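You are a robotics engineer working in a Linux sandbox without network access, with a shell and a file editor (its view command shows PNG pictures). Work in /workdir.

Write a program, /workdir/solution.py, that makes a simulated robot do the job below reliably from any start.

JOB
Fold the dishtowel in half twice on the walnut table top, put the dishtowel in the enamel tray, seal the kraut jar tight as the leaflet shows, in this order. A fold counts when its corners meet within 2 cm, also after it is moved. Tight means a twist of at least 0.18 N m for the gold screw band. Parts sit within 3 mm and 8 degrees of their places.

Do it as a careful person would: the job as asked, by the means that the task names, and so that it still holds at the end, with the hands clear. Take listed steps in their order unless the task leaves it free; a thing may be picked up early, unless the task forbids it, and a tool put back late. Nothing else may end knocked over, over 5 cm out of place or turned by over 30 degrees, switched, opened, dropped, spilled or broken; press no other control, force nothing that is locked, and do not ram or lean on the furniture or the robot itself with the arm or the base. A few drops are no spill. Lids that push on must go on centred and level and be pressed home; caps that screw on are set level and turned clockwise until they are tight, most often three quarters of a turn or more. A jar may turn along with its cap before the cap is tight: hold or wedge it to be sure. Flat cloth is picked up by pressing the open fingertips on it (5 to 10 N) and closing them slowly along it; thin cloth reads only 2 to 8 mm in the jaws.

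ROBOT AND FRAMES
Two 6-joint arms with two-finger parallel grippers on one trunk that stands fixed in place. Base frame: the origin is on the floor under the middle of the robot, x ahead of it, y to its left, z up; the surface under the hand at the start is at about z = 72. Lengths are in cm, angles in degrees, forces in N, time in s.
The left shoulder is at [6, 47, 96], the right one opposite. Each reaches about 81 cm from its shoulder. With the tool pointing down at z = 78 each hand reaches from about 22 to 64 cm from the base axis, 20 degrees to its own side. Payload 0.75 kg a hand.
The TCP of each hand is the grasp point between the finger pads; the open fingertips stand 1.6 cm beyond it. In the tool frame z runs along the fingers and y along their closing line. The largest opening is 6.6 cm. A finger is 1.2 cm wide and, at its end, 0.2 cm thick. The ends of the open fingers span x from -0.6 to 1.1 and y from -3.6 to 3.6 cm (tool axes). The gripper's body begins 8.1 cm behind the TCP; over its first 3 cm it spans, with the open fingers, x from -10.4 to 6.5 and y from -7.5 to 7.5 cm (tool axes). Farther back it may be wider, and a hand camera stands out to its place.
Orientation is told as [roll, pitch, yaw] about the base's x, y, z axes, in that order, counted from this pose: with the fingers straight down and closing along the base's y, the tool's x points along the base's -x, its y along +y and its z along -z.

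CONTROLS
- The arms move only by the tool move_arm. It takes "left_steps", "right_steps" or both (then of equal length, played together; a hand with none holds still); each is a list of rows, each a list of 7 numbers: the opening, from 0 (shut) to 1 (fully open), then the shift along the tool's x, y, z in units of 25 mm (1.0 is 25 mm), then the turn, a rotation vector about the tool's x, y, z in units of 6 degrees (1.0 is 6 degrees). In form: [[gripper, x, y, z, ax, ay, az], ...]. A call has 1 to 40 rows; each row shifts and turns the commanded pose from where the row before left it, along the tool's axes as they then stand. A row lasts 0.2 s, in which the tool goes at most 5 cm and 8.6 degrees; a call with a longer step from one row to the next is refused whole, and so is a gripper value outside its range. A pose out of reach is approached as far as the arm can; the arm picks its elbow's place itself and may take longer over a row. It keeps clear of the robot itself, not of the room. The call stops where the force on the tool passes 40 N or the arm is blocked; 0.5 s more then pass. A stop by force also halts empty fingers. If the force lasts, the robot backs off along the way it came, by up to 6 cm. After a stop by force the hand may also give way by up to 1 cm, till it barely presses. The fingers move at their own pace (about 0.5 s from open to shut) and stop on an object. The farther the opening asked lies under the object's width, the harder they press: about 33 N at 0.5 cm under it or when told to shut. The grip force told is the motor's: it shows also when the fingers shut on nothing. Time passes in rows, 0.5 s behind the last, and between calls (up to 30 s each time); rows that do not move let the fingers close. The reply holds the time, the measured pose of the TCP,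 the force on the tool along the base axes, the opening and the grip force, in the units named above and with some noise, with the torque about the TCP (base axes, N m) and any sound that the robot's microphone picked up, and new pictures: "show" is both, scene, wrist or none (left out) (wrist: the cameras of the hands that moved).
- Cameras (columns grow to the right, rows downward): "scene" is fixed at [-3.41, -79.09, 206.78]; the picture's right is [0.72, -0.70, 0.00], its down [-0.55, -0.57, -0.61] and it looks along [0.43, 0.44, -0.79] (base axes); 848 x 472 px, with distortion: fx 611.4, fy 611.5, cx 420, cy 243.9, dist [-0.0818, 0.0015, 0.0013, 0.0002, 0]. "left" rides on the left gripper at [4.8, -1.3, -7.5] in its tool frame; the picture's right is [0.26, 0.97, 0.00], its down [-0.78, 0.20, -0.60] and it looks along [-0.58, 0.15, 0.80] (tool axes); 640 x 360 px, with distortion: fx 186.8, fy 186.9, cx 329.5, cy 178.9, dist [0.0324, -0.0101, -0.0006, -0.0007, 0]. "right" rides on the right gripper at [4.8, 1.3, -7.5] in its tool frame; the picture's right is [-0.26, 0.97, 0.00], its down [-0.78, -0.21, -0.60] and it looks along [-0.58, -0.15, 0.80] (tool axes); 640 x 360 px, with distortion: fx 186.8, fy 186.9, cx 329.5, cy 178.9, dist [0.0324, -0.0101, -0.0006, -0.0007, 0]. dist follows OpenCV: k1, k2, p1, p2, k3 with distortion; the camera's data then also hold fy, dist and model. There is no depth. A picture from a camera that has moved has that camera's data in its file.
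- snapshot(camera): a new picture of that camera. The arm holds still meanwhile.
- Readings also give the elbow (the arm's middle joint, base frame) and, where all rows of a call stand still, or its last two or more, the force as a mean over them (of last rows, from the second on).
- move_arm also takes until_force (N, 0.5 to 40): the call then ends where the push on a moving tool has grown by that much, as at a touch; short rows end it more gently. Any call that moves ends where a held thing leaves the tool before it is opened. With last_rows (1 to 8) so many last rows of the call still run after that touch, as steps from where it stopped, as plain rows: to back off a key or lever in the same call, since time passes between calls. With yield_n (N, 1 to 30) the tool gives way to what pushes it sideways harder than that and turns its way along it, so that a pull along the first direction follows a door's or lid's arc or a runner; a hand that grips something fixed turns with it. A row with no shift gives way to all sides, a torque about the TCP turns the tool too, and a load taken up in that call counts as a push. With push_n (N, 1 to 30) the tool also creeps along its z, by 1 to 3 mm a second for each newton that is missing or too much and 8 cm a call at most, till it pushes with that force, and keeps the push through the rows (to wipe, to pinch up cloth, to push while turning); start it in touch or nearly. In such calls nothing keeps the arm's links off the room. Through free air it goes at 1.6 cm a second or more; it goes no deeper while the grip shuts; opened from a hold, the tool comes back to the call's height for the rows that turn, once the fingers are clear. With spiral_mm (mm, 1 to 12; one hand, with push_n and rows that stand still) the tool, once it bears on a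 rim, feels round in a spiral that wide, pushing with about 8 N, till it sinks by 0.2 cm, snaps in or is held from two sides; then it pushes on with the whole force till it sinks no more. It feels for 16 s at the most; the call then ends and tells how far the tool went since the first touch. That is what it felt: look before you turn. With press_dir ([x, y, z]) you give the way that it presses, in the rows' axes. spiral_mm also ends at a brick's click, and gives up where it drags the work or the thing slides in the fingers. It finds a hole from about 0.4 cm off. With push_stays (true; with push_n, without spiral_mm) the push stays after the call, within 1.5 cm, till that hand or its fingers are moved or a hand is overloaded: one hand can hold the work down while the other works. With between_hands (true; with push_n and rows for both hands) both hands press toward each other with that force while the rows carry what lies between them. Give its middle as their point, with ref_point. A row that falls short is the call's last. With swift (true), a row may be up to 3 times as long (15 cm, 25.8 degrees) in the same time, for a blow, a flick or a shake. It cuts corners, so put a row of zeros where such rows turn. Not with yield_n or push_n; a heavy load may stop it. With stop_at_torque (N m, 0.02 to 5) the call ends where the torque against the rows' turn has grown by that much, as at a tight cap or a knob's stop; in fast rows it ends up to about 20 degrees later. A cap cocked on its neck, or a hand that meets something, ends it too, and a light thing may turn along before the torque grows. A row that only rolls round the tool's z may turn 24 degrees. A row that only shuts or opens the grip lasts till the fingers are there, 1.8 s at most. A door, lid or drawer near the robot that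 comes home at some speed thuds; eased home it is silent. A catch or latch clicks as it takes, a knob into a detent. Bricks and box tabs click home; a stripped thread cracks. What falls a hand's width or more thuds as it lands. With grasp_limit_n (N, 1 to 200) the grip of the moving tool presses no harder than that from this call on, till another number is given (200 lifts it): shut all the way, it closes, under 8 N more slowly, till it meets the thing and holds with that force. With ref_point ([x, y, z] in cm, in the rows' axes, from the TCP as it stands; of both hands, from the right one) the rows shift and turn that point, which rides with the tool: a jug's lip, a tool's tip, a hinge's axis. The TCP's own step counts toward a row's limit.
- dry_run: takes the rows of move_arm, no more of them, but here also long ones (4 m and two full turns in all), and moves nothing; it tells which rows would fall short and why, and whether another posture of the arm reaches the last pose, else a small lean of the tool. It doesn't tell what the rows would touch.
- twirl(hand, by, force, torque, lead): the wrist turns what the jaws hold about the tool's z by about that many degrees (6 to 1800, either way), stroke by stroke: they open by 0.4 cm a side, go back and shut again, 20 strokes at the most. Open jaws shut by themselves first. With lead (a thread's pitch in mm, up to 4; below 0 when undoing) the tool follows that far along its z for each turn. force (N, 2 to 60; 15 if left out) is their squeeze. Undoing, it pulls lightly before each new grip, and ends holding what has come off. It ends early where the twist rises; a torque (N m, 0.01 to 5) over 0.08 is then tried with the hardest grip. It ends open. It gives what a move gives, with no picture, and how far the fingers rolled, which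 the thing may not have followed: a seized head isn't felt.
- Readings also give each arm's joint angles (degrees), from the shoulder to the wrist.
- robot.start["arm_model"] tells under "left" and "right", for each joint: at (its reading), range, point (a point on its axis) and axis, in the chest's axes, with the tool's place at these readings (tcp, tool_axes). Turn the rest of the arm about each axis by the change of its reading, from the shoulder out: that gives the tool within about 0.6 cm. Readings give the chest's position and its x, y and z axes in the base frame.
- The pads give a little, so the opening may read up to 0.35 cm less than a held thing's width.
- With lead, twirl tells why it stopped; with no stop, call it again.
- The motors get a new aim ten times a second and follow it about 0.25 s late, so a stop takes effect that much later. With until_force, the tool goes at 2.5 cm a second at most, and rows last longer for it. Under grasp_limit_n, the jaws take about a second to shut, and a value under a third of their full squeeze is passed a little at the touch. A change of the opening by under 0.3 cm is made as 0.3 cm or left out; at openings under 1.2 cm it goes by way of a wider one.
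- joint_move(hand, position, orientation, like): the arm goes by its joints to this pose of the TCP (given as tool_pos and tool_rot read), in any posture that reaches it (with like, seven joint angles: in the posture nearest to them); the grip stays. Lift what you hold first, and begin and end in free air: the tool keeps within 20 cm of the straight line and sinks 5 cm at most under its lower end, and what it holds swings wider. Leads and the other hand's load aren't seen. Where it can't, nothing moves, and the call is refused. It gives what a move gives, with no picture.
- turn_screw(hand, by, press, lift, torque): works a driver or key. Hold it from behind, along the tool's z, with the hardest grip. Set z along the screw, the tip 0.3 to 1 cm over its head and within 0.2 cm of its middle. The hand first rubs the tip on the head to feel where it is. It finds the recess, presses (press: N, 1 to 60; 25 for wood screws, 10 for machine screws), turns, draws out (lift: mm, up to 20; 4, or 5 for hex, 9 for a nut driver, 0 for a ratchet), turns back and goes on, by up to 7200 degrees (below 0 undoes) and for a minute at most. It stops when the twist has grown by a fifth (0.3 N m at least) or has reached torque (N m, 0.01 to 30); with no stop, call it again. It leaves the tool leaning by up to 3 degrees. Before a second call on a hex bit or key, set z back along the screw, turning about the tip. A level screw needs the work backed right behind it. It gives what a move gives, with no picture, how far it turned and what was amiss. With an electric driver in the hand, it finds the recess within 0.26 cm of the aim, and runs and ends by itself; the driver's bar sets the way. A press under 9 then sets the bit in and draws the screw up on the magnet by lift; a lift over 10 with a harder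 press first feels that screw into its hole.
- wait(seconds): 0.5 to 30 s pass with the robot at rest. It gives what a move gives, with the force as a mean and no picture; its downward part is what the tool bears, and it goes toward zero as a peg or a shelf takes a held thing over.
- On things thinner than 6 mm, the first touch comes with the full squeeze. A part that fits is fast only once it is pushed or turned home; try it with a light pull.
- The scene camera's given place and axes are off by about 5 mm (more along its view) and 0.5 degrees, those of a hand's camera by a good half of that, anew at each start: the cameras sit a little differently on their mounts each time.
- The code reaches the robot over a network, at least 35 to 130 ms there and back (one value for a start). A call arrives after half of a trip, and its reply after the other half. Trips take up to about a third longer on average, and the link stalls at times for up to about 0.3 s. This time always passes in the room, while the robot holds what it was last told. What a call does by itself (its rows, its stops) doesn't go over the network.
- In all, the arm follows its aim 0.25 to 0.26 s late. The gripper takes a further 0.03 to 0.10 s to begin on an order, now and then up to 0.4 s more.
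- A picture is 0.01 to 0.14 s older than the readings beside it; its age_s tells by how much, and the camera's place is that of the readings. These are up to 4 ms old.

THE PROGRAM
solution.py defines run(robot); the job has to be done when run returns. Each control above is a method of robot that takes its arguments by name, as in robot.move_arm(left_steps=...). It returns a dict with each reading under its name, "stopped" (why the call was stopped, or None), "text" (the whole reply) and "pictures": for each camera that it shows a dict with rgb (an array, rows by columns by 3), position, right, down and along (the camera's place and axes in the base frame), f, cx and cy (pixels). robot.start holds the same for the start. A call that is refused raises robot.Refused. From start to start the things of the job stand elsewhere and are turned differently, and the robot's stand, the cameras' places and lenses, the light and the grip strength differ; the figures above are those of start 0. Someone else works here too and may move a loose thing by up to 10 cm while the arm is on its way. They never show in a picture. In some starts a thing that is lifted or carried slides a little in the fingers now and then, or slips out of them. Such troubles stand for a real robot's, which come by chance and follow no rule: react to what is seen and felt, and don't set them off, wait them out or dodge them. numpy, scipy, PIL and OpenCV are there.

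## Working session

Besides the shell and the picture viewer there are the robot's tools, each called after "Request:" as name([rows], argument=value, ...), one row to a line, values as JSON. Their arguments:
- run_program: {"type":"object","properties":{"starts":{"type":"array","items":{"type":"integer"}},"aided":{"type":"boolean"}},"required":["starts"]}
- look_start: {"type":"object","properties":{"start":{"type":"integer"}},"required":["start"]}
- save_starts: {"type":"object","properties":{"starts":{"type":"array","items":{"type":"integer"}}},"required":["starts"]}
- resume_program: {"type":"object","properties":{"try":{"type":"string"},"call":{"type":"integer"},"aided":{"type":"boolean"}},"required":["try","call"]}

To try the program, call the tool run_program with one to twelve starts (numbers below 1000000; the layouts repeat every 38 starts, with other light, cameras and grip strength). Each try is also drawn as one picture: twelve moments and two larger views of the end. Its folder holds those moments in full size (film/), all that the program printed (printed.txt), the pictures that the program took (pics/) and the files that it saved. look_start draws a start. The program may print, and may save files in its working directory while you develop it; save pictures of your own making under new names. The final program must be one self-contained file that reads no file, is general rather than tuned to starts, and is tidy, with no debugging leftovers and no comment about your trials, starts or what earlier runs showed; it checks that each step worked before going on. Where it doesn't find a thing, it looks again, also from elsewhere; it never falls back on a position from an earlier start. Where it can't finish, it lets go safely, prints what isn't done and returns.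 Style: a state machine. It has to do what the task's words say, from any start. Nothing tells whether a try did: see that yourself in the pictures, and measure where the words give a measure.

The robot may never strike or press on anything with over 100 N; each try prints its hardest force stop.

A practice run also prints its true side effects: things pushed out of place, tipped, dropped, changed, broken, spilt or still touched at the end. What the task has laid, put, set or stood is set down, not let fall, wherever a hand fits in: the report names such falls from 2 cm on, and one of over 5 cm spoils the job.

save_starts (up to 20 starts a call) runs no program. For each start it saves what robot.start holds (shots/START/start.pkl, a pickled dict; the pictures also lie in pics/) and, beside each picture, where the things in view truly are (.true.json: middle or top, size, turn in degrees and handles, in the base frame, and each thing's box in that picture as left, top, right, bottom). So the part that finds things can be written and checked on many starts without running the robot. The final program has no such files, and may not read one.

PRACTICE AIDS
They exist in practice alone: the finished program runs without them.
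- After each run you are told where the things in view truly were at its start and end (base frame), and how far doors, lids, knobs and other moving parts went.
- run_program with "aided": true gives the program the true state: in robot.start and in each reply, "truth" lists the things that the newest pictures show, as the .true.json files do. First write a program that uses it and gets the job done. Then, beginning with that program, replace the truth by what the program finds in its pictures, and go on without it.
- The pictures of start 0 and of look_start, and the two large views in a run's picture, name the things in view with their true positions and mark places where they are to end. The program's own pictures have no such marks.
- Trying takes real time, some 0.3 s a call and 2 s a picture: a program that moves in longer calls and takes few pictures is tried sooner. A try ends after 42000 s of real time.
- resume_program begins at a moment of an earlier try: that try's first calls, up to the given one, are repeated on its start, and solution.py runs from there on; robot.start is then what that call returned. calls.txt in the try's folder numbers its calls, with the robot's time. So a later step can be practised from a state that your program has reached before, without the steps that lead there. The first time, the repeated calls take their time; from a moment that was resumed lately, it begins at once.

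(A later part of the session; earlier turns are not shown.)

```bash
cd /workdir; cat src/d_body.py src/e_scene.py
```

```text
# ---------------------------------------------------------------- the jar and its parts

SHAPES = {      # rings of inner radius, outer radius, bottom and top
    "jar": ((0, 3.9, 0, 0.2), (0, 4.1, 0.2, 7.8), (0, 3.93, 7.8, 8.5), (0, 3.63, 8.5, 9.1), (0, 3.18, 9.1, 9.55),
            (0, 2.55, 9.55, 11.2), (0, 2.07, 11.2, 11.5)),
    "weight": ((0, 1.78, 0, 0.74), (0, 0.475, 0.74, 2.0)),
    "gasket": ((2.13, 2.55, 0, 0.4),),
    "lid": ((0.67, 1.8, 0, 0.5), (0.67, 2.55, 0.5, 0.9), (0.67, 1.19, 0.9, 2.0)),
    "band": ((2.6, 2.88, 0, 1.7), (1.7, 2.88, 1.7, 1.9)),
    "bung": ((0.42, 0.63, 0, 1.0), (0.42, 1.1, 1.0, 1.9)),
    "chamber": ((0, 0.37, 0, 1.4), (0, 1.6, 1.4, 1.6), (1.34, 1.6, 1.6, 5.1), (0, 0.41, 1.6, 4.5)),
    "bell": ((0.78, 0.95, 0, 2.9), (0, 0.95, 2.9, 3.05)),
    "cap": ((1.64, 1.9, 0, 1.35), (0, 1.9, 1.35, 1.58)),
}
PARTS = list(SHAPES)[1:]        # in the leaflet's order
LEANS = {"jar": (), "gasket": (), "weight": (135,), "lid": (125, 180), "bung": (65, 90, 180), "chamber": (20, 90, 180)}


@functools.cache
def outline_samples(name):
    """Rows of radius, height, angle, side (of a contour; 0 on a circle) and length."""
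    rings = SHAPES[name]
    circles = [(r, z) for ring in rings for r in ring[:2] for z in ring[2:] if r]
    rows = []
    for r, z in (circle for circle in circles if circles.count(circle) == 1):
        count = int(16 + 16 * r)
        rows += [(r, z, 2 * np.pi * k / count, 0, 2 * np.pi * r / count) for k in range(count)]
    for _, r, bottom, top in rings:
        count = int(np.ceil((top - bottom) / 0.3))
        rows += [(r, bottom + (top - bottom) * (k + 0.5) / count, 0, side, (top - bottom) / count)
                 for k in range(count) for side in (1, -1)]
    return np.array(rows)


class Body:
    """One of the round things, at a pose given by its foot and its axis."""

    def __init__(self, name, foot, axis=UP):
        self.name, self.foot, self.axis = name, np.array(foot, float), unit(axis)
        self.rings = np.array(SHAPES[name])
        self.radius, self.height = self.rings[:, 1].max(), self.rings[:, 3].max()
        self.middle = self.at(self.height / 2)
        self.lean = angle(self.axis, UP)
        self.merit = 0.0

    def at(self, height):
        return self.foot + self.axis * height

    def moved(self, shift, rotation=np.eye(3)):
        """The body turned about its middle and shifted."""
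        axis = rotation @ self.axis
        return Body(self.name, self.middle + shift - axis * self.height / 2, axis)

    def bottom(self):
        heights = self.rings[:, 2:] * self.axis[2] - self.rings[:, 1:2] * norm(self.axis[:2])
        return self.foot[2] + heights.min()

    def resting(self, z):
        return self.moved(UP * (z - self.bottom()))

    def carried(self, pose):
        """The body, given in a tool's frame, with the tool at this pose."""
        return Body(self.name, pose[0] + pose[1] @ self.foot, pose[1] @ self.axis)

    def seen_from(self, pose):
        return Body(self.name, (self.foot - pose[0]) @ pose[1], self.axis @ pose[1])

    def distance(self, points):
        height = (points - self.foot) @ self.axis
        radius = norm(points - self.at(height[..., None]))
        _, outer, bottom, top = self.rings.T
        beside, beyond = radius[..., None] - outer, np.abs(height[..., None] - (top + bottom) / 2) - (top - bottom) / 2
        return box_distance(np.stack([beside, beyond], -1)).min(-1)

    def hull(self):
        return np.vstack([self.circle(outer, z, int(8 + 4 * outer))
                          for _, outer, bottom, top in self.rings for z in np.linspace(bottom, top, int(top - bottom) + 2)])

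    def circle(self, radius, height, count=12):
        angles = np.linspace(0, 2 * np.pi, count, endpoint=False)
        return self.at(height) + radius * np.c_[np.cos(angles), np.sin(angles), 0 * angles] @ swing(UP, self.axis).T

    def hides(self, points, eye):
        rays = unit(eye - points)
        start = points + 0.09 * rays - self.foot
        height, climb = start @ self.axis, rays @ self.axis + 1e-9
        start, rays = start - height[:, None] * self.axis, rays - climb[:, None] * self.axis
        nearest = -np.sum(start * rays, 1) / (np.sum(rays * rays, 1) + 1e-9)
        hidden = np.zeros(len(points), bool)
        for inner, outer, bottom, top in self.rings:
            enter, leave = np.sort([(bottom + 0.03 - height) / climb, (top - 0.03 - height) / climb], 0)
            enter = np.maximum(enter, 0)
            least, first, last = (norm(start + t[:, None] * rays) for t in (np.clip(nearest, enter, leave), enter, leave))
            hidden |= (leave > enter) & (least < outer - 0.03) & (np.maximum(first, last) > inner + 0.03)
        return hidden

    def edges(self, view, others):
        """Points, tangents and lengths of the edges that a view should show."""
        radius, height, phase, side, length = outline_samples(self.name).T
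        toward_eye = np.cross(self.axis, np.cross(view.eye - self.foot, self.axis))
        front, beside = unit(toward_eye), unit(np.cross(self.axis, toward_eye))
        phase = (phase + side * np.arccos(np.minimum(radius / norm(toward_eye), 1)))[:, None]
        points = self.at(height[:, None]) + radius[:, None] * (np.cos(phase) * front + np.sin(phase) * beside)
        tangents = np.where(side[:, None] != 0, self.axis, np.cos(phase) * beside - np.sin(phase) * front)
        seen = view.shows(view.project(points)) & ((side == 0) | (radius < norm(toward_eye)))
        for body in [self] + self.behind(view, others):
            seen &= ~body.hides(points, view.eye)
        if self.name == "jar":      # of the glass only the silhouette shows
            seen &= ~self.hides(points, 2 * points - view.eye)
        return points[seen], tangents[seen], length[seen]

    def behind(self, view, others):
        """The other bodies that may be in the way."""
        sight = unit(self.middle - view.eye)
        return [other for other in others if other.name != self.name
                and norm(np.cross(other.middle - view.eye, sight)) < self.size() + other.size()]

    def size(self):
        return np.hypot(self.radius, self.height / 2)

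    def best_views(self, views, others, count=4):
        worth = [self.edges(view, others)[2].sum() / norm(view.eye - self.middle) ** 1.5 for view in views]
        return [views[k] for k in np.argsort(worth)[::-1][:count] if worth[k] > 0.3 * max(worth)]

    def merits(self, views, others, shifts=np.zeros((1, 3))):
        """How well the edges and the colour agree with the views, for each of these shifts."""
        inner = np.vstack([self.circle((a + b) / 2, (c + d) / 2) for a, b, c, d in self.rings])
        total = np.zeros(len(shifts))
        for view in views:
            points, tangents, length = self.edges(view, others)
            if len(points) < 8:
                continue
            pixels, normals = view.normals(points, tangents)
            length = length * norm(np.cross(tangents, unit(points - view.eye)))
            clarity = view.edginess(pixels + np.tensordot(shifts, view.flow(points), 1), normals)
            total += (clarity - 0.2) @ length / (0.6 * length.sum() + min(4 * self.size(), 12))
            pixels = view.project(inner)
            colour = view.sample(pixels + np.tensordot(shifts, view.flow(inner), 1), view.likeness(self.name))
            total += 0.4 * (colour * view.shows(pixels)).mean(1)
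        return total / max(len(views), 1)

    def aligned(self, views, others, span=1.2, frame=np.eye(3)):
        """The body slid along the frame's first two axes to where it agrees best."""
        shift, merit = best_shift([self], views, others, span, frame)
        body = self.moved(shift)
        body.merit = merit
        return body

    def fitted(self, views, others, slack, reaches=(4, 3, 2, 2, 1.5, 1.5), frame=np.eye(3)):
        """The body fitted to the edges in the views; slack is the doubt in shift and turn along the frame's axes."""
        body, change = self, np.zeros(6)
        for reach in reaches:
            system = np.diag(np.asarray(slack, float) ** -2)
            slope = -system @ change
            for view in views:
                points, tangents, length = body.edges(view, others)
                if len(points) < 8:
                    continue
                pixels, normals = view.normals(points, tangents)
                offset, weight = view.nearest_edges(pixels, normals, reach)
                pull = np.sum(view.flow(points) * normals, 2).T @ frame
                rows = np.c_[pull, np.radians(np.cross((points - body.middle) @ frame, pull))]
                weight *= 3 * length / (1 + (offset / (0.4 * reach)) ** 2) ** 2
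                system += rows.T * weight @ rows
                slope += rows.T @ (weight * offset)
            change = change + np.linalg.solve(system, slope)
            body = self.moved(frame @ change[:3], turn(frame @ change[3:]))
        body.merit = body.merits(views, others)[0]
        return body


def best_shift(bodies, views, others, span, frame=np.eye(3)):
    """The common shift along the frame's first two axes with which the bodies agree best, and its merit."""
    shifts = grid((-span, -span), (1.01 * span, 1.01 * span), span / 8, 0).reshape(-1, 3) @ frame.T
    merits = np.mean([body.merits(views, others, shifts) for body in bodies], 0)
    return shifts[merits.argmax()], merits.max()


def likely_spots(name, views, low, high, count):
    """Places where the views show a patch of a body's colour and size."""
    body = Body(name, np.zeros(3))
    heights = {"gasket": [2.6], "chamber": [2.2], "jar": [1, 4, 7]}.get(name, [0.6 * body.height])
    layers = [grid(low, high, 0.25, TABLE + height) for height in heights]
    points, (likeness, seen) = np.mean(layers, 0), np.mean([from_above(views, layer, name) for layer in layers], 0)
    distance = norm(grid((-6, -6), (6.01, 6.01), 0.25, 0))
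    inside = (distance < body.radius - 0.1) & (distance > body.rings[-1, 0] * (name in ("gasket", "band")))
    around = (distance > body.radius + 0.4) & (distance < body.radius + 1.5)
    contrast = cv2.filter2D(likeness, -1, inside / inside.sum() - around / around.sum() / len(layers)) * np.minimum(seen / 0.3, 1)
    peaks = (contrast == ndimage.maximum_filter(contrast, 11)) & (contrast > 0.03)
    return points[peaks][np.argsort(-contrast[peaks])[:count]]


def identify(name, spot, views, others):
    """The pose of a body near a spot that agrees best with the views."""
    floors = {"gasket": (0, 2.2), "jar": (0,)}.get(name, (0, 1.0))
    leans = [(0, 0)] + [(lean, heading) for lean in LEANS.get(name, (90, 180))
                        for heading in range(0, 360, 360 if lean == 180 else 30)]
    guesses = [Body(name, spot, turn(np.cross(UP, toward(heading)) * lean) @ UP) for lean, heading in leans]
    guesses = [guess.moved(spot - guess.middle).resting(TABLE + floor) for guess in guesses
               for floor in (floors if guess.lean < 30 else floors[:1])]
    views = guesses[0].best_views(views, others)
    if name == "jar":
        guesses = [guesses[0].aligned(views, others, 2.4)]
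    guesses = sorted((guess.aligned(views, others) for guess in guesses), key=lambda guess: -guess.merit)
    level = [guess for guess in guesses if guess.lean in (0, 180)]
    fits = [guess.fitted(views, others, (1, 1, 0.2, 0.3, 0.3, 1)) for guess in level[:2]]
    for guess in [guess for guess in guesses if guess not in level][:3]:
        fits.append(guess.fitted(views, others, (1, 1, 0.2, 4, 4, 15)))
        fits[-1].merit -= 0.03
    return max(fits, key=lambda fit: fit.merit - (0.12 if name in ("bell", "cap") else 0.06) * (fit.lean > 150))


# ---------------------------------------------------------------- the scene

HAND_BOXES = (      # rail, camera stand, camera and wrist, by opposite corners in the tool's frame
    ((-3, -8, -11.5), (3, 8, -7.7)), ((-10.9, -2.6, -13), (-3, 2.6, -8)),
    ((3, -3.2, -10.5), (6.7, 3.2, -6.4)), ((-3.5, -3.5, -23), (3.5, 3.5, -17)))
PARTS_AREA, WHOLE_AREA = ((18, 0), (82, 66)), ((18, -22), (82, 66))
SURE = 0.45     # merit from which a body counts as seen


@functools.cache
def hand_points(opening):
    """Points on the hand in the tool's frame, and the gap that each has to keep."""
    body = []
    for low, high in HAND_BOXES:
        ticks = [np.linspace(a, b, int((b - a) / 2) + 2) for a, b in zip(low, high)]
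        points = np.stack(np.meshgrid(*ticks), -1).reshape(-1, 3)
        body.append(points[np.any((points == low) | (points == high), 1)])
    finger = np.vstack([np.linspace(a, b, 4, endpoint=False) for a, b in zip(FINGER_SECTIONS, FINGER_SECTIONS[1:])])
    finger = np.concatenate([finger, (finger + np.roll(finger, 1, 1)) / 2]).reshape(-1, 3) + Y * opening / 2
    points = np.vstack([finger, finger * [1, -1, 1]] + body)
    return points, np.interp(points[:, 2], [-6, FINGER], [0.8, 0.15])


class Box:
    def __init__(self, middle, size, axes=np.eye(3)):
        self.middle, self.half, self.axes = np.array(middle, float), np.array(size) / 2, axes

    def size(self):
        return norm(self.half)

    def distance(self, points):
        return box_distance(np.abs((points - self.middle) @ self.axes) - self.half)


class Tray(Box):
    def distance(self, points):
        hollow = Box(self.middle + UP * 10.3, (2 * self.half[0] - 1.8, 2 * self.half[1] - 1.8, 20), self.axes)
        return np.maximum(super().distance(points), -hollow.distance(points))


def find_rectangle(views, material, size, z, area):
    """Middle, axes and contrast of the patch of a material that is most like a rectangle of this size."""
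    points = grid(*area, 0.5, z)
    likeness = from_above(views, points, material)[0]
    span = np.ceil(np.hypot(*size) / 2) + 3
    offsets, found = grid((-span, -span), (span + 0.1, span + 0.1), 0.5, 0), []
    for heading in range(-90, 90, 2):
        beyond = (np.abs(offsets @ turn(UP * heading))[..., :2] - np.divide(size, 2)).max(-1)
        weights = np.clip(-2 * beyond, -1, 1) * np.exp(-np.abs(beyond) / 3) * (beyond < 3)
        weights /= np.where(weights > 0, weights.clip(0).sum(), (-weights).clip(0).sum())
        contrast = cv2.filter2D(likeness, -1, weights, borderType=cv2.BORDER_CONSTANT)
        found.append((points.reshape(-1, 3)[contrast.argmax()], turn(UP * heading), contrast.max()))
    return max(found, key=lambda rectangle: rectangle[2])


def find_leaflet(features):
    """Boxes round the leaning leaflet and its foot, from the features that lie in its plane."""
    points = features[np.all((features > (52, -50, TABLE + 2)) & (features < (98, 50, TABLE + 27)), 1)]
    if len(points) < 12:
        raise Trouble("the leaflet is not to be seen")
    a, b, c = points[np.random.default_rng(0).integers(len(points), size=(3, 400))]
    normals = unit(np.cross(b - a, c - a))
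    near = np.abs(normals @ points.T - np.sum(normals * a, 1)[:, None]) < 0.5
    points = points[near[np.argmax(near.sum(1) * (np.abs(normals[:, 0]) > 0.7))]]
    normal = np.linalg.svd(points - points.mean(0))[2][2]
    axes = turn(UP * bearing(normal * np.sign(normal[0])))
    sheet = axes @ turn(Y * 30)
    edges = np.percentile(points @ sheet[:, 1], (1, 99))
    middle = sheet @ [np.median(points @ sheet[:, 0]), edges.mean(), 0]
    middle += sheet[:, 2] * (TABLE + 13.5 - middle[2]) / sheet[2, 2]
    width = 44 + abs(edges[1] - edges[0] - 40)
    return {"leaflet": Box(middle, (1.5, width, 32), sheet),
            "leaflet foot": Box(at_height(middle + 12 * axes[:, 0], TABLE), (41, width, 2), axes)}


def find_near_edge(views):
    """The x of the table's near edge: the line that all views show at the same place."""
    points, total, count = grid((14, -45), (36, 45), 0.25, TABLE)[:, ::8], 0, 0
    for view in views:
        pixels, normals = view.normals(points, Y)
        shown = view.shows(pixels, 6) & (view.eye[0] - points[..., 0] > -12)
        shown &= ndimage.maximum_filter1d(view.sample(pixels, view.likeness("towel")), 9, 0) < 0.3
        total, count = total + (shown * view.edginess(pixels, normals)).sum(1), count + shown.sum(1)
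    clarity = total / (count + 20)
    return points[np.argmax(clarity - ndimage.median_filter(clarity, 13)), 0, 0]


class Scene:
    """Where the things are."""

    def __init__(self):
        self.bodies, self.near_edge = {}, None
        self.boxes = {"trunk": Box((0, 0, 41), (35, 200, 83))}

    def others(self):
        return list(self.bodies.values())

    def gaps(self, points, without=()):
        """How far each point is from the nearest thing."""
        middle, gaps = points.mean(0), np.full(len(points), 12.0)
        span = norm(points - middle).max() + 4
        for name, thing in (self.bodies | self.boxes).items():
            if name not in without and norm(thing.middle - middle) < span + thing.size():
                gaps = np.minimum(gaps, thing.distance(points))
        return gaps

    def room(self, pose, opening, without=(), load=None):
        """The room that a hand and its load have to spare at a pose."""
        points, needs = hand_points(round(opening, 1))
        points = points @ pose[1].T + pose[0]
        if (over_table := np.min(points[:, 2] - TABLE - needs + needs.min())) < 0:
            return over_table
        room = np.min(self.gaps(points, without) - needs)
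        return min(room, self.gaps(load.carried(pose).hull(), without).min()) if load else room

    def search(self, name, views, area=PARTS_AREA, least=SURE - 0.15):
        """Look for a body in an area of the table and note it if it is there. Returns whether it is."""
        others = [body for body in self.others() if body.name != name]
        spots = [spot for spot in likely_spots(name, views, *area, 6) if self.boxes["leaflet foot"].distance(at_height(spot, TABLE)) > -0.9]
        fits = [identify(name, spot, views, others) for spot in spots[:3]]
        for fit in fits:
            fit.merit -= 0.3 * any(body.distance(fit.middle) < 0 and body.merit > fit.merit for body in others)
        best = max(fits, key=lambda fit: fit.merit, default=None)
        if best and best.merit > least:
            self.bodies[name] = best
            return True
        return False

    def add_board(self, views):
        middle, axes, contrast = find_rectangle(views, "board", (19, 8), TABLE + 1, PARTS_AREA)
        if contrast < 0.15:
            raise Trouble("the parts board is not to be seen")
        gasket = self.bodies.get("gasket")
        along = axes[:, 0] * (np.sign((gasket.foot - middle) @ axes[:, 0]) if gasket else 1)
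        for name, shift, size in (("board", 0, (19.4, 8.4, 2)), ("peg", 6, (4.2, 4.2, 5.2)),
                                  ("bung holder", -0.7, (2.2, 2.2, 4)), ("chamber holder", -6.3, (2.8, 2.8, 6))):
            self.boxes[name] = Box(at_height(middle + shift * along, TABLE), size, axes)

    def add_tray(self, views):
        middle, axes, contrast = find_rectangle(views, "lid", (27, 22), TABLE + 2.5, ((20, -72), (84, -8)))
        if contrast < 0.08:
            raise Trouble("the tray is not to be seen")
        self.boxes["tray"] = Tray(at_height(middle, TABLE), (27, 22, 5), axes)

    def mind_hand(self, pose):
        """Count the hand that holds still among the things."""
        for k, (low, high) in enumerate(HAND_BOXES + (((-2, -5.5, -8), (2, 5.5, FINGER)),)):
            self.boxes[f"hand {k}"] = Box(pose[0] + pose[1] @ np.add(low, high) / 2, np.subtract(high, low) + 1, pose[1])

    def forget_hand(self):
        self.boxes = {name: box for name, box in self.boxes.items() if not name.startswith("hand")}
```

```bash
cd /workdir; cat src/b_view.py; cat mk.sh; cat dev/z2.py; wc dev/harness.py
```

```text
# ---------------------------------------------------------------- pictures and calibration

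COLOURS = {
    "weight": (120, 140, 178), "gasket": (215, 92, 45), "lid": (222, 220, 214), "band": (190, 155, 55),
    "bung": (30, 29, 29), "chamber": (168, 200, 226), "bell": (55, 135, 72), "cap": (210, 48, 42),
    "jar": (118, 136, 104), "board": (212, 175, 118), "towel": (55, 112, 116), "wood": (104, 70, 56),
}


@functools.cache
def colour_table():
    """For every colour, the chances of the materials, each seen in shade, light and glare."""
    def tone(rgb):
        level = np.log(rgb + 14.0)
        return np.stack([(level[..., 0] - level[..., 1]) / 0.06, (level[..., 2] - level[..., 1]) / 0.05,
                         level.mean(-1) / 0.16], -1).astype(np.float32)

    cube = tone(np.indices((52, 52, 52)).reshape(3, -1).T * 5 + 2)
    table = []
    for name, colour in COLOURS.items():
        glares = {"bung": (0, 0.01, 0.03), "wood": (0, 0.02, 0.05, 0.12, 0.3, 0.7)}.get(name, (0, 0.01, 0.04, 0.12, 0.3))
        looks = [np.minimum(gain * (np.divide(colour, 255) ** 2.2 * light + glare), 1) ** (1 / 2.2) * 255
                 for gain in (0.6, 1, 1.8, 3) for light in (0.2, 0.5, 1) for glare in glares]
        chance = sum((1 + np.sum((cube - look) ** 2, 1) / 4) ** -4 for look in tone(np.array(looks)))
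        table.append(chance / len(looks) * (3 if name == "wood" else 1))
    return dict(zip(COLOURS, (table / (np.sum(table, 0) + 1e-5)).reshape(-1, 52, 52, 52).astype(np.float32)))


def camera_axes(picture):
    u, _, vt = np.linalg.svd(np.array([picture["right"], picture["down"], picture["along"]]).T)
    return u @ vt


class View:
    """A picture with the true pose of its camera."""

    def __init__(self, picture, arm=None):
        self.rgb = np.ascontiguousarray(picture["rgb"])
        self.size = np.array(self.rgb.shape[1::-1])
        self.lens = np.array([[picture["f"], 0, picture["cx"]],
                              [0, picture.get("fy", picture["f"]), picture["cy"]], [0, 0, 1.0]])
        self.distortion = np.array(picture.get("dist", np.zeros(5)), float)
        self.eye, self.axes = np.array(picture["position"], float), camera_axes(picture)
        self.arm = arm
        self.open = np.ones(self.rgb.shape[:2], np.uint8)       # where no finger is in the way
        if arm:
            self.q, self.width = arm.q.copy(), arm.width
            self.locate()

    def locate(self):
        self.tool = self.arm.true_pose(self.q)
        self.eye, self.axes = self.arm.camera_pose(self.q)
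        self.open[:] = 1
        for side in (1, -1):
            self.mask_finger(self.tool, self.width, side)

    def mask_finger(self, tool, width, side):
        corners = (FINGER_SECTIONS + Y * width / 2) * [1, side, 1] @ tool[1].T + tool[0]
        for piece in zip(corners, corners[1:]):
            self.mask(np.vstack(piece))

    def mask(self, points):
        outline = cv2.convexHull(np.clip(self.project(points), -3000, 3000).astype(np.int32))
        cv2.fillConvexPoly(self.open, outline, 0)
        cv2.polylines(self.open, [outline], True, 0, 4)

    def project(self, points):
        local = (points - self.eye) @ self.axes
        depth = np.maximum(local[..., 2], 0.1 * norm(local) + 1e-6)
        x, y = local[..., 0] / depth, local[..., 1] / depth
        k1, k2, p1, p2, k3 = self.distortion
        r = np.minimum(x * x + y * y, 4.5)
        radial = 1 + r * (k1 + r * (k2 + r * k3))
        bent = np.stack([x * radial + 2 * p1 * x * y + p2 * (r + 2 * x * x),
                         y * radial + 2 * p2 * x * y + p1 * (r + 2 * y * y)], -1)
        return bent * np.diag(self.lens)[:2] + self.lens[:2, 2]

    def flow(self, points):
        """How the points move in the picture for a shift along each axis."""
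        return (self.project(points + 0.01 * np.eye(3)[:, None]) - self.project(points)) / 0.01

    def rays(self, pixels):
        pixels = np.asarray(pixels, float)
        flat = cv2.undistortPointsIter(pixels.reshape(-1, 1, 2), self.lens, self.distortion,
                                       None, None, (3, 20, 1e-6)).reshape(pixels.shape)
        return unit(np.concatenate([flat, np.ones_like(flat[..., :1])], -1) @ self.axes.T)

    def on_plane(self, pixels, z):
        rays = self.rays(pixels)
        return self.eye + rays * (z - self.eye[2]) / np.minimum(rays[..., 2:], -1e-3)

    def shows(self, pixels, margin=2):
        column, row = np.moveaxis(np.clip(pixels, 0, self.size - 1).astype(int), -1, 0)
        return np.all((pixels > margin) & (pixels < self.size - 1 - margin), -1) & (self.open[row, column] > 0)

    def tones(self):
        """The picture with its shadows lifted, for finding edges."""
        return 255 * (cv2.GaussianBlur(self.rgb.astype(np.float32), (0, 0), 0.6) / 255) ** 0.7

    def slopes(self):
        """The structure tensor of the tones."""
        dx, dy = (cv2.Sobel(self.tones, -1, k, 1 - k) / 8 for k in (1, 0))
        return np.stack([(a * b).sum(-1) for a, b in ((dx, dx), (dx, dy), (dy, dy))], -1)

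    def normals(self, points, tangents):
        pixels = self.project(points)
        return pixels, unit(self.project(points + 0.01 * tangents) - pixels)[..., ::-1] * [-1, 1]

    def edginess(self, pixels, normals):
        """From 0 to 1, how clear an edge with this normal is at each pixel."""
        xx, xy, yy = np.moveaxis(self.sample(pixels, self.slopes), -1, 0)
        across = xx * normals[..., 0] ** 2 + 2 * xy * normals[..., 0] * normals[..., 1] + yy * normals[..., 1] ** 2
        strength = np.maximum(np.sqrt(np.maximum(across, 0)) - 1.5 * np.sqrt(np.maximum(xx + yy - across, 0)), 0)
        return strength / (strength + 5)

    def nearest_edges(self, pixels, normals, reach):
        """How far along its normal the nearest clear edge lies from each pixel, and its weight."""
        steps = np.arange(-reach - 1, reach + 1.01, 0.5)
        lines = pixels[:, None] + steps[:, None] * normals[:, None]
        profile = sum(self.sample(lines + side * normals[:, None, ::-1] * [-1, 1], self.tones) for side in (-1, 0, 1))
        slope = norm(profile[:, 2:] - profile[:, :-2]) / 3
        before, here, after = slope[:, :-2], slope[:, 1:-1], slope[:, 2:]
        merit = (here > before) * (here >= after) * np.sqrt(here) * np.exp(-0.5 * (steps[2:-2] / reach) ** 2)
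        best = np.arange(len(pixels)), merit.argmax(1)
        bend = np.minimum(before[best] - 2 * here[best] + after[best], -1e-6)
        offset = steps[2:-2][best[1]] + np.clip(0.25 * (before[best] - after[best]) / bend, -0.5, 0.5)
        return offset, (merit[best] > 0) * np.clip((here[best] - 2) / 15, 0, 1)

    def shades(self):
        balanced = cv2.GaussianBlur(self.rgb, (0, 0), 0.8) / self.arm.white
        return tuple(np.moveaxis(np.minimum(balanced / 5, 51).astype(np.uint8), -1, 0))

    def likeness(self, material):
        return colour_table()[material][self.shades]

    def sample(self, pixels, image=None):
        image = np.asarray(self.rgb if image is None else image, np.float32)
        grid = pixels.astype(np.float32).reshape(len(pixels), -1, 2)
        values = cv2.remap(image, grid, None, cv2.INTER_LINEAR, borderMode=cv2.BORDER_REPLICATE)
        return values.reshape(pixels.shape[:-1] + image.shape[2:])


def balance_white(arm, views):
    """The grey fingers tell the camera's colour cast."""
    pixels = np.vstack([view.rgb[view.open == 0][::7] for view in views if view.arm is arm]).astype(float)
    pixels = pixels[(pixels.min(1) > 40) & (pixels.max(1) < 235)]
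    cast = np.median(pixels / pixels[:, 1:2], 0) / [1.01, 1, 0.98]
    arm.white = cast / cast.max()


def from_above(views, points, material):
    """How much the views agree that the points are of this material, and how well they are seen."""
    total, seen = np.zeros((2,) + points.shape[:-1])
    for view in views:
        pixels, reach = view.project(points), view.eye - points
        weight = view.shows(pixels) * np.maximum(unit(reach)[..., 2], 0) ** 2 * 20 / norm(reach)
        total += weight * view.sample(pixels, view.likeness(material))
        seen += weight
    return total / (seen + 1e-3), seen


def feature_tracks(views):
    """Features seen in three or more views, as arrays of view, feature, ray in camera axes and colour."""
    sift = cv2.SIFT_create(1500, 3, 0.012, 15)
    pixels, looks, rays = [], [], []
    for view in views:
        grey = (255 * (cv2.cvtColor(view.rgb, cv2.COLOR_RGB2GRAY) / 255) ** 0.6).astype(np.uint8)
        keys, look = sift.detectAndCompute(grey, None)
        pixels.append(np.array([key.pt for key in keys]) - 0.25)
        looks.append(np.sqrt(look / look.sum(1, keepdims=True)))
        rays.append(view.rays(pixels[-1]))
    local = [ray @ view.axes for ray, view in zip(rays, views)]
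    first = np.cumsum([0] + [len(p) for p in pixels])
    links = []
    for a, b in zip(*np.tril_indices(len(views), -1)):
        if views[a].axes[:, 2] @ views[b].axes[:, 2] < 0.3:
            continue
        likeness = looks[a] @ looks[b].T
        i, j = np.arange(len(likeness)), likeness.argmax(1)
        best, keep = likeness[i, j], likeness.argmax(0)[j] == i
        likeness[i, j] = 0
        keep &= 1 - best < 0.7 * (1 - likeness.max(1))
        keep &= norm(pixels[a] - pixels[b][j]) > 3
        epipolar = np.cross(rays[a], unit(views[b].eye - views[a].eye))
        keep &= np.abs(np.sum(unit(epipolar) * rays[b][j], 1)) < 0.2
        i, j = i[keep], j[keep]
        if len(i) < 14:
            continue
        _, agree = cv2.findEssentialMat(local[a][i, :2] / local[a][i, 2:], local[b][j, :2] / local[b][j, 2:],
                                        np.eye(3), cv2.RANSAC, 0.999, 0.005)
        if agree is not None and np.count_nonzero(agree) >= 12:
            links.append(np.c_[i + first[a], j + first[b]][agree.ravel() > 0])
    if not links:
        raise Trouble("the hand cameras see nothing to calibrate on")
    graph = sparse.coo_matrix((np.ones(sum(map(len, links))), tuple(np.vstack(links).T)), (first[-1],) * 2)
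    label = sparse.csgraph.connected_components(graph, directed=False)[1]
    keep = np.bincount(label)[label] >= 3
    seen_in = np.repeat(np.arange(len(views)), np.diff(first))
    colours = np.vstack([view.sample(p, cv2.blur(view.rgb, (5, 5))) for view, p in zip(views, pixels)])
    return seen_in[keep], np.unique(label[keep], return_inverse=True)[1], np.vstack(local)[keep], colours[keep]


def calibrate(arms, views):
    """Fit joint offsets, sag and camera mounts by bundle adjustment; returns the features that agree with it."""
    seen_in, feature, local, colours = feature_tracks(views)
    mounts = [arm.mount for arm in arms]
    expected = np.tile(np.r_[np.zeros(12), 0.003, 0.002, 0.03], len(arms))
    spread = np.tile(np.r_[1, 1, 1, 2.5, 2.5, 2.5, [0.35] * 6, 0.001, 0.001, 0.01], len(arms))

    def cameras(values):
        for arm, mount, v in zip(arms, mounts, values.reshape(len(arms), -1)):
            arm.offsets, arm.sag = v[:6], np.array([0, v[12], v[13], v[14], v[14], 0])
            arm.mount = mount[0] + v[6:9], turn(v[9:12]) @ mount[1]
        poses = [view.arm.camera_pose(view.q) for view in views]
        return np.array([p[0] for p in poses]), np.array([p[1] for p in poses])

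    def summed(terms, index):
        total = np.zeros((index.max() + 1,) + terms.shape[1:])
        np.add.at(total, index, terms)
        return total

    red, green, blue = summed(colours, feature).T
    wood, cloth = (red > 1.2 * green) & (red < 2.2 * green) & (green < 1.5 * blue), green > 1.6 * red
    values = expected.copy()
    eyes, axes = cameras(values)
    rays = np.einsum("nij,nj->ni", axes[seen_in], local)
    across = np.eye(3) * 1.0003 - rays[:, :, None] * rays[:, None]
    points = np.linalg.solve(summed(across, feature),
                             summed(across @ (eyes[seen_in] + 60 * rays)[..., None], feature))[..., 0]
    for step in range(45):
        if step % 5 == 0:
            moves = []
            for nudge in np.eye(len(values)) * 1e-3:
                e, a = cameras(values + nudge)
                moves.append(np.c_[e - eyes, np.radians([turn_of(r) for r in a @ axes.transpose(0, 2, 1)])])
            moves = np.stack(moves, -1) / 1e-3
        rays = np.einsum("nij,nj->ni", axes[seen_in], local)
        reach = points[feature] - eyes[seen_in]
        miss = unit(reach) - rays
        scale = max(0.002, 0.06 * 0.87 ** step)
        weight = (1 / (1 + (norm(miss) / scale) ** 2) ** 2 / 0.004 ** 2)[:, None, None]
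        by_point = (np.eye(3) - unit(reach)[:, :, None] * unit(reach)[:, None]) / norm(reach)[:, None, None]
        by_value = np.concatenate([-by_point, cross_matrix(rays)], 2) @ moves[seen_in]
        normal = summed(weight * by_point @ by_point, feature)
        normal += np.eye(3) / (0.3 * norm(points - eyes.mean(0)))[:, None, None] ** 2
        pull = summed(weight * by_point @ miss[..., None], feature)
        if step >= 25:
            height = points[:, 2] - TABLE - 0.2 * cloth
            on_table = (wood | cloth) / 0.1 ** 2 / (1 + (height / max(0.15, 0.6 * 0.9 ** (step - 25))) ** 2) ** 2
            normal[:, 2, 2] += on_table
            pull[:, 2, 0] += on_table * height
        coupling, inverse = summed(weight * by_point @ by_value, feature), np.linalg.inv(normal)
        weighted, eliminated = (weight * by_value).reshape(-1, len(values)), (inverse @ coupling)
        system = (weighted.T @ by_value.reshape(weighted.shape) + np.diag(spread ** -2.0)
                  - coupling.reshape(-1, len(values)).T @ eliminated.reshape(-1, len(values)))
        slope = (weighted.T @ miss.ravel() + (values - expected) / spread ** 2
                 - eliminated.reshape(-1, len(values)).T @ pull.ravel())
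        change = -np.linalg.solve(system, slope)
        points -= (inverse @ pull)[..., 0] + eliminated @ change
        values = values + change
        eyes, axes = cameras(values)
    for view in views:
        view.locate()
    calibrate.debug = values, points, np.linalg.inv(system), len(miss) #DEV
    return points[(summed(1.0 * (norm(miss) < 0.004), feature) >= 3) & (np.trace(inverse, 0, 1, 2) < 1)]
#!/bin/sh
# usage: mk.sh DEVFILE...
cd /workdir; (cat src/[a-y]_*.py; cat dev/harness.py; for f in "$@"; do cat dev/$f.py; done) > solution.py; python -c "import solution"
def corners(): return np.array(TAP.T['dishtowel']['own_corners'])
def spread():
    C=corners(); return np.round([norm(C[i]-C[j]) for i,j in((0,3),(1,2),(0,1),(3,2),(0,2),(1,3))],1)
def note(f,tag,views=None):
    p=f.patch; C=corners(); H=np.array(TAP.T['dishtowel']['corners']); m=(C[0]+C[3])/2
    TAP.kept.append((len(TAP.log)-1,tag,(p.middle,p.heading,p.length,p.breadth),C,H))
    if tag=='flat': return log(tag,'err',(p.middle-C.mean(0))[:2],round(p.heading-bearing(C[0]-C[1]+C[3]-C[2]),1),round(p.length,1),round(p.breadth,1))
    if tag=='fitted': return log(tag,p.middle[:2],round(p.heading),round(p.length,1),round(p.breadth,1),'corners at',np.array([(C.mean(0)-p.middle)@p.along,(C.mean(0)-p.middle)@p.across]),H.tolist())
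    if tag in('laid','pinned','slid','gripped','released','before','spun','raised','wall'): return log(tag,spread()[:2],' '.join(f"c{i}({(C[i]-p.middle)@p.along:+.1f},{(C[i]-p.middle)@p.across:+.1f},{C[i,2]-72:.1f})" for i in(0,3,2,1)))
    log(tag,'REL',' '.join(f"c{i}({(C[i]-m)@p.along:+.1f},{(C[i]-m)@p.across:+.1f})" for i in(0,3,2,1)),'max',spread().max(),'z',(C[[0,3,2,1],2]-72).round(1).tolist(),'top',TAP.T['dishtowel']['top_z'],'m',m[:2].round(1).tolist(),'w',TAP.rig.right.width)
def true_left(f,c,hd):
    C=corners(); t=level(C[0]+C[3])/2+.65*toward(hd); log('left corner err',round((c-t)@toward(hd),2),round((c-t)@toward(hd+90),2),'heading',round(hd,1)); return c if c.any() else t
def true_scene(scene):
    T=TAP.T; scene.near_edge=T[NAMES['table']]['top'][0]-34.5
    for k in ['jar']+PARTS:
        if t:=T.get(NAMES[k]):
            b=Body(k,np.zeros(3),turn(UP*t['yaw']*1.7)@turn(X*t['tilt']*(t['tilt']>5))@UP); scene.bodies[k]=b.moved(np.array(t['centre'])-b.middle).resting(t['foot_top_z'][0] if t['tilt']<30 else 72)
    if t:=T.get(NAMES['board']): scene.boxes['board']=Box(at_height(t.get('centre',t.get('top')),72),(19.4,8.4,2),turn(UP*(t['yaw']+90)))

def dump_towel(job):
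    rig,h=job.rig,job.handler; R=rig.right; C=corners()
    for a in rig.arms: job.free_hand(a)
    h.park(rig.left); c=np.array(TAP.T['dishtowel']['centre']); tray=h.scene.boxes['tray'].middle
    if c[1]<-24: return h.park(R)
    p=at_height(c+([-2,-14,0] if spread().max()>45 else [0,-3,0]),TABLE+.2+FINGER); p[0]=min(p[0],50); B=tool_axes(90,0)
    h.travel(R,(p+UP*3,B),6)
    for k in range(3):
        rig.move({R:[(p,B,6),(p,B,None,-UP*10)]},speed=5,free=False,still=1,may_stop=True); rig.grip([R],3,0,0); rig.move({R:[(p+UP*3,B)]},speed=6,free=False,may_stop=True)
        if R.width>.1: break
    q=np.array([min(tray[0],50),tray[1]-6,84]); rig.move({R:[(p+[0,-8,8],B),(q,B),(q+[0,-8,-2],B)]},free=False,may_stop=True); rig.grip([R],JAWS); h.park(R)
def on_trouble(job,state):
    if state==job.give_up and MODE=='full' and 'jar' in job.scene.bodies and not hasattr(job,'dumped') and TASKS[3]!=job.undone[0] and len(job.sealer.stack)==1 and job.sealer.axes is None:
        job.dumped=1; job.handler.set_aside(); dump_towel(job); job.undone=job.undone[-1:]; return job.place_jar
    return state
_survey,_parts,_jar,_towel=Job.survey,Job.find_parts,Job.place_jar,Job.find_towel
def cached(job):
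    if not os.path.exists(f'/workdir/dev/cal/{START}.v2') or START in FRESH:
        n=_survey(job); t=job.scene.boxes['tray']; pickle.dump([(a.offsets,a.sag,a.mount) for a in job.rig.arms],open('cal.pkl','wb')); return n
    job.scene.boxes=cached_calibration(job.rig)[0].boxes; job.scene.near_edge=TAP.T[NAMES['table']]['top'][0]-34.5
    return job.find_parts
def parts(job):
    if MODE!='cloth': _parts(job)
    else:
        true_scene(job.scene)
        for a in job.rig.arms: job.handler.park(a)
    if MODE=='seal': job.dumped=1; dump_towel(job); job.undone=job.undone[-1:]; return job.place_jar
    if job.views: return job.find_towel
    C=corners(); job.folder.patch=Patch(C.mean(0)+[.4,-.4,0],bearing(C[0]-C[1]+C[3]-C[2])-1,LENGTH,WIDTH)
    return job.look_for_towel if START in LOOK else job.make_room
def jar(job): return _jar(job) if MODE!='cloth' else None
Job.survey,Job.find_parts,Job.place_jar=cached,parts,jar
def experiment(tap):
    global MODE
    MODE=next((m for m,ss in MODES.items() if START in ss),'full')
    if START in PLAN: globals().update(zip(KEYS,PLAN[START])); log(PLAN[START])
    job=Job(tap); tap.rig=job.rig; tap.job=job; job.run()
  57  384 3502 dev/harness.py
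```

```bash
cd /workdir; cat dev/ring.py; cat dev/sc.py; cat dev/harness.py; cat dev/ed.py; python3 dev/sc.py 036 2>&1 | tail -15
```

```text
exec(open('/workdir/dev/data.py').read())
import sys,re
for d in ('036_start31','036_start29','036_start11','036_start33','036_start21','035_start1','035_start11','040_start13'):
    txt=open(f'/workdir/runs/{d}/log.txt').read()
    cl=[(int(a),n) for a,n in re.findall(r'\[(\d+) t\d+\] clearing (\w+)',txt)]
    if not cl or not os.path.exists(f'/workdir/runs/{d}/cal.pkl'): continue
    arms,views,T=load('/workdir/runs/'+d,cl[-1][0]+6)[:3]
    C=np.array(views[0].T['towel']['own_corners']); C[3]=C[0]+C[2]-C[1]
    for c,n in cl:
        V=[v for v in views if v.call>c and v.arm.name=='left'][:2]
        t=V[0].T[n]; b=identify(n,np.array(t['centre']),V,[]); sh=level(b.middle-t['centre'])
        p=Patch(C.mean(0)+sh,bearing(C[0]-C[1]),LENGTH,WIDTH)
        P=grid(b.middle-3.5,b.middle+3.5,.25,TABLE+.1).reshape(-1,3)
        P=P[(np.abs((P-p.middle)@turn(UP*p.heading))[:,:2]<np.array([LENGTH,WIDTH])/2-.8).all(1)&(b.distance(P)>.5)]
        if not len(P): print(d,n,'none'); continue
        o=[]
        for v in V:
            l,s=from_above([v],P,'towel'); ok=(s>.02)&~b.hides(P,v.eye)&~b.moved(UP*.4).hides(P,v.eye); o.append((int(ok.sum()),int((ok&(l<.15)).sum())))
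        print(d,n,len(P),o)
import sys,glob,re,pickle,numpy as np
np.set_printoptions(precision=1,suppress=True)
for d in sorted(glob.glob('/workdir/runs/%s_start*'%sys.argv[1])):
    try: K=pickle.load(open(d+'/kept.pkl','rb'))
    except Exception: continue
    t=[k for k in K if k[1]=='taken']
    if not t: continue
    c,_,(mid,hd,ln,br),C,H=t[0]
    L=pickle.load(open(d+'/log.pkl','rb')); al=np.array([np.cos(np.radians(hd)),np.sin(np.radians(hd)),0])
    g=lambda j:{t['name']:t for t in L[j][2]['truth']}['dishtowel']
    b=np.array(g(c-3)['own_corners'])
    s=f"{d.split('/')[-1]} len {ln:.1f} top {g(c-3)['top_z']-72:.1f}"
    for j in (c-2,c-1): s+=f" | {((np.array(g(j)['own_corners'])-b)@al)[[0,3,2,1]]} top {g(j)['top_z']-72:.1f} F{np.round(L[j][2]['right_wrist_force']).astype(int)}"
    print(s,'w',L[c-1][2]['right_gripper_width'],'rot',np.round(L[c-1][2]['right_tool_rot']))


# ================================================================ DEV HARNESS
import os, pickle, time, traceback
np.set_printoptions(precision=2, suppress=True, linewidth=200)
START = int(os.getcwd().split("start")[-1].split("_")[0]) if "start" in os.getcwd() else -1
LOGF = open('log.txt', 'w') if START >= 0 else None
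NAMES=dict(weight='stoneware pickle weight',gasket='orange jar gasket',lid='white airlock lid',band='gold screw band',bung='black rubber bung',chamber='clear airlock chamber',bell='green airlock bell',cap='red airlock cap',jar='kraut jar',board='airlock parts board',tray='enamel tray',towel='dishtowel',leaflet='kraut jar leaflet',table='walnut table top')
class Tap:
    def __init__(s, r): s.r = r; s.start = r.start; s.Refused = r.Refused; s.log = [('start', {}, r.start, None)]; s.last = r.start; s.T = {}; s.rig = None; s.up(r.start); s.kept = []
    def up(s, r):
        for t in r.get('truth') or []: s.T[t['name']] = t
    def __getattr__(s, n):
        def f(**k):
            r = getattr(s.r, n)(**k); s.up(r)
            s.log.append((n, k, r, [(a.aim.copy(), a.goal, a.band.copy()) for a in s.rig.arms] if s.rig else None))
            if 'time_s' in r: s.last = r
            if r.get('stopped'): log('   STOP', r['stopped'][:150])
            for key in r:
                if 'out of reach' in key: log('   SHORT', key[:10], str(r[key])[:200])
                if any(w in key for w in ('sound', 'heard', 'click', 'microphone')): log('   SOUND', key, r[key])
            return r
        return f
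TAP = None
def log(*a):
    if LOGF: print(f"[{len(TAP.log)-1} t{TAP.last['time_s']:.0f}]" if TAP else '', *a, file=LOGF, flush=True)
def describe(b):
    t = TAP.T.get(NAMES.get(b.name))
    return f"{b.name} {b.middle.round(1)} lean {b.lean:.0f} m{b.merit:.2f}" + (f" err {b.middle - t['centre']} T{t['tilt']}" if t else '')
def true_offset(n):
    t, j = TAP.T.get(NAMES[n]), TAP.T.get('kraut jar')
    return t and j and f"{np.subtract(t['centre'], j['centre'])[:2]} z{t['foot_top_z'][0] - 72:.1f} T{t['tilt']}"
def keep(sealer, views, base):
    h = sealer.handler
    TAP.kept.append((len(TAP.log) - 1, sealer.part, base.name, [(v.arm.name, v.eye.copy()) for v in views], {n: (b.foot, b.axis) for n, b in h.scene.bodies.items()}, h.load and (h.held().foot, h.held().axis)))
def cached_calibration(rig, force=False):
    f = f'/workdir/dev/cal/{START}.v2'
    if os.path.exists(f) and not force:
        cal, features, tray = pickle.load(open(f, 'rb')); views = []
        for a, c in zip(rig.arms, cal): a.offsets, a.sag, a.mount, a.white = c
    else:
        views = survey(rig); features = calibrate(rig.arms, views)
        for a in rig.arms: balance_white(a, views)
        s = Scene(); s.add_tray(views); tray = s.boxes['tray']; tray = tray.middle, tray.half * 2, tray.axes
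        pickle.dump(([(a.offsets, a.sag, a.mount, a.white) for a in rig.arms], features, tray), open(f, 'wb'))
    pickle.dump([(a.offsets, a.sag, a.mount) for a in rig.arms], open('cal.pkl', 'wb'))
    for a in rig.arms: a.goal = a.pose
    scene = Scene(); scene.boxes |= find_leaflet(features); scene.boxes['tray'] = Tray(*tray)
    return scene, views
def run(robot):
    global TAP
    TAP = Tap(robot)
    try: experiment(TAP)
    except Exception: log(traceback.format_exc()); print(traceback.format_exc()[-80:])
    finally: pickle.dump(TAP.log, open('log.pkl', 'wb')); pickle.dump(TAP.kept, open('kept.pkl', 'wb'))
def new_rig(tap):
    tap.rig = Rig(tap); return tap.rig
def sub(f,a,b,n=1):
    p='/workdir/src/'+f; s=open(p).read(); assert s.count(a)>=1,(f,a); assert n==0 or s.count(a)==n,(f,a,s.count(a)); open(p,'w').write(s.replace(a,b))
def between(f,a,b,new):
    p='/workdir/src/'+f; s=open(p).read(); i=s.index(a); j=s.index(b,i) if b else len(s); open(p,'w').write(s[:i]+new+s[j:])
036_start11 len 19.4 top 2.2 | [1.3 1.3 1.3 1.3] top 2.5 F[13  3 -9] | [1.3 1.3 0.3 0.8] top 3.2 F[-10  -1  11] w 0.38 rot [43. -0. 30.]
036_start12 len 20.0 top 2.4 | [0. 0. 0. 0.] top 2.9 F[-7 -7  6] | [ 0.   0.  -0.9 -0.1] top 3.5 F[-3 -2  1] w 0.35 rot [36. -1.  7.]
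036_start15 len 18.3 top 3.7 | [1.5 1.5 1.5 1.5] top 3.6 F[-9 -4  6] | [1.7 1.7 1.  1.5] top 3.8 F[0 2 8] w 0.43 rot [42. -0. 13.]
036_start17 len 18.9 top 2.3 | [0.9 0.9 0.9 0.9] top 3.2 F[-8 -6  6] | [ 1.2  1.3 -0.2  0.3] top 2.6 F[ 8  3 -7] w 0.47 rot [36.  0. 23.]
036_start26 len 19.4 top 2.1 | [0.1 0.  0.  0. ] top 2.8 F[-10  -4   5] | [ 0.1  0.1 -0.6 -0. ] top 3.5 F[-5  2 10] w 0.34 rot [45.  0.  0.]
036_start29 len 19.7 top 2.1 | [1.  0.9 1.  0.9] top 2.6 F[-7 -6  7] | [1.1 1.1 0.2 0.9] top 2.8 F[-6 -2 14] w 0.37 rot [43. -0. 17.]
036_start37 len 19.7 top 2.4 | [0. 0. 0. 0.] top 3.0 F[-13 -12   9] | [-0.1  0.  -0.7 -0.3] top 2.9 F[-2  1  6] w 0.84 rot [43.  2.  4.]
036_start39 len 20.1 top 2.6 | [ 0.  0. -0. -0.] top 2.8 F[-13  -8   6] | [-0.1 -0.1 -0.8 -0.4] top 3.2 F[3 3 6] w 0.55 rot [ 44.   4. -12.]
```

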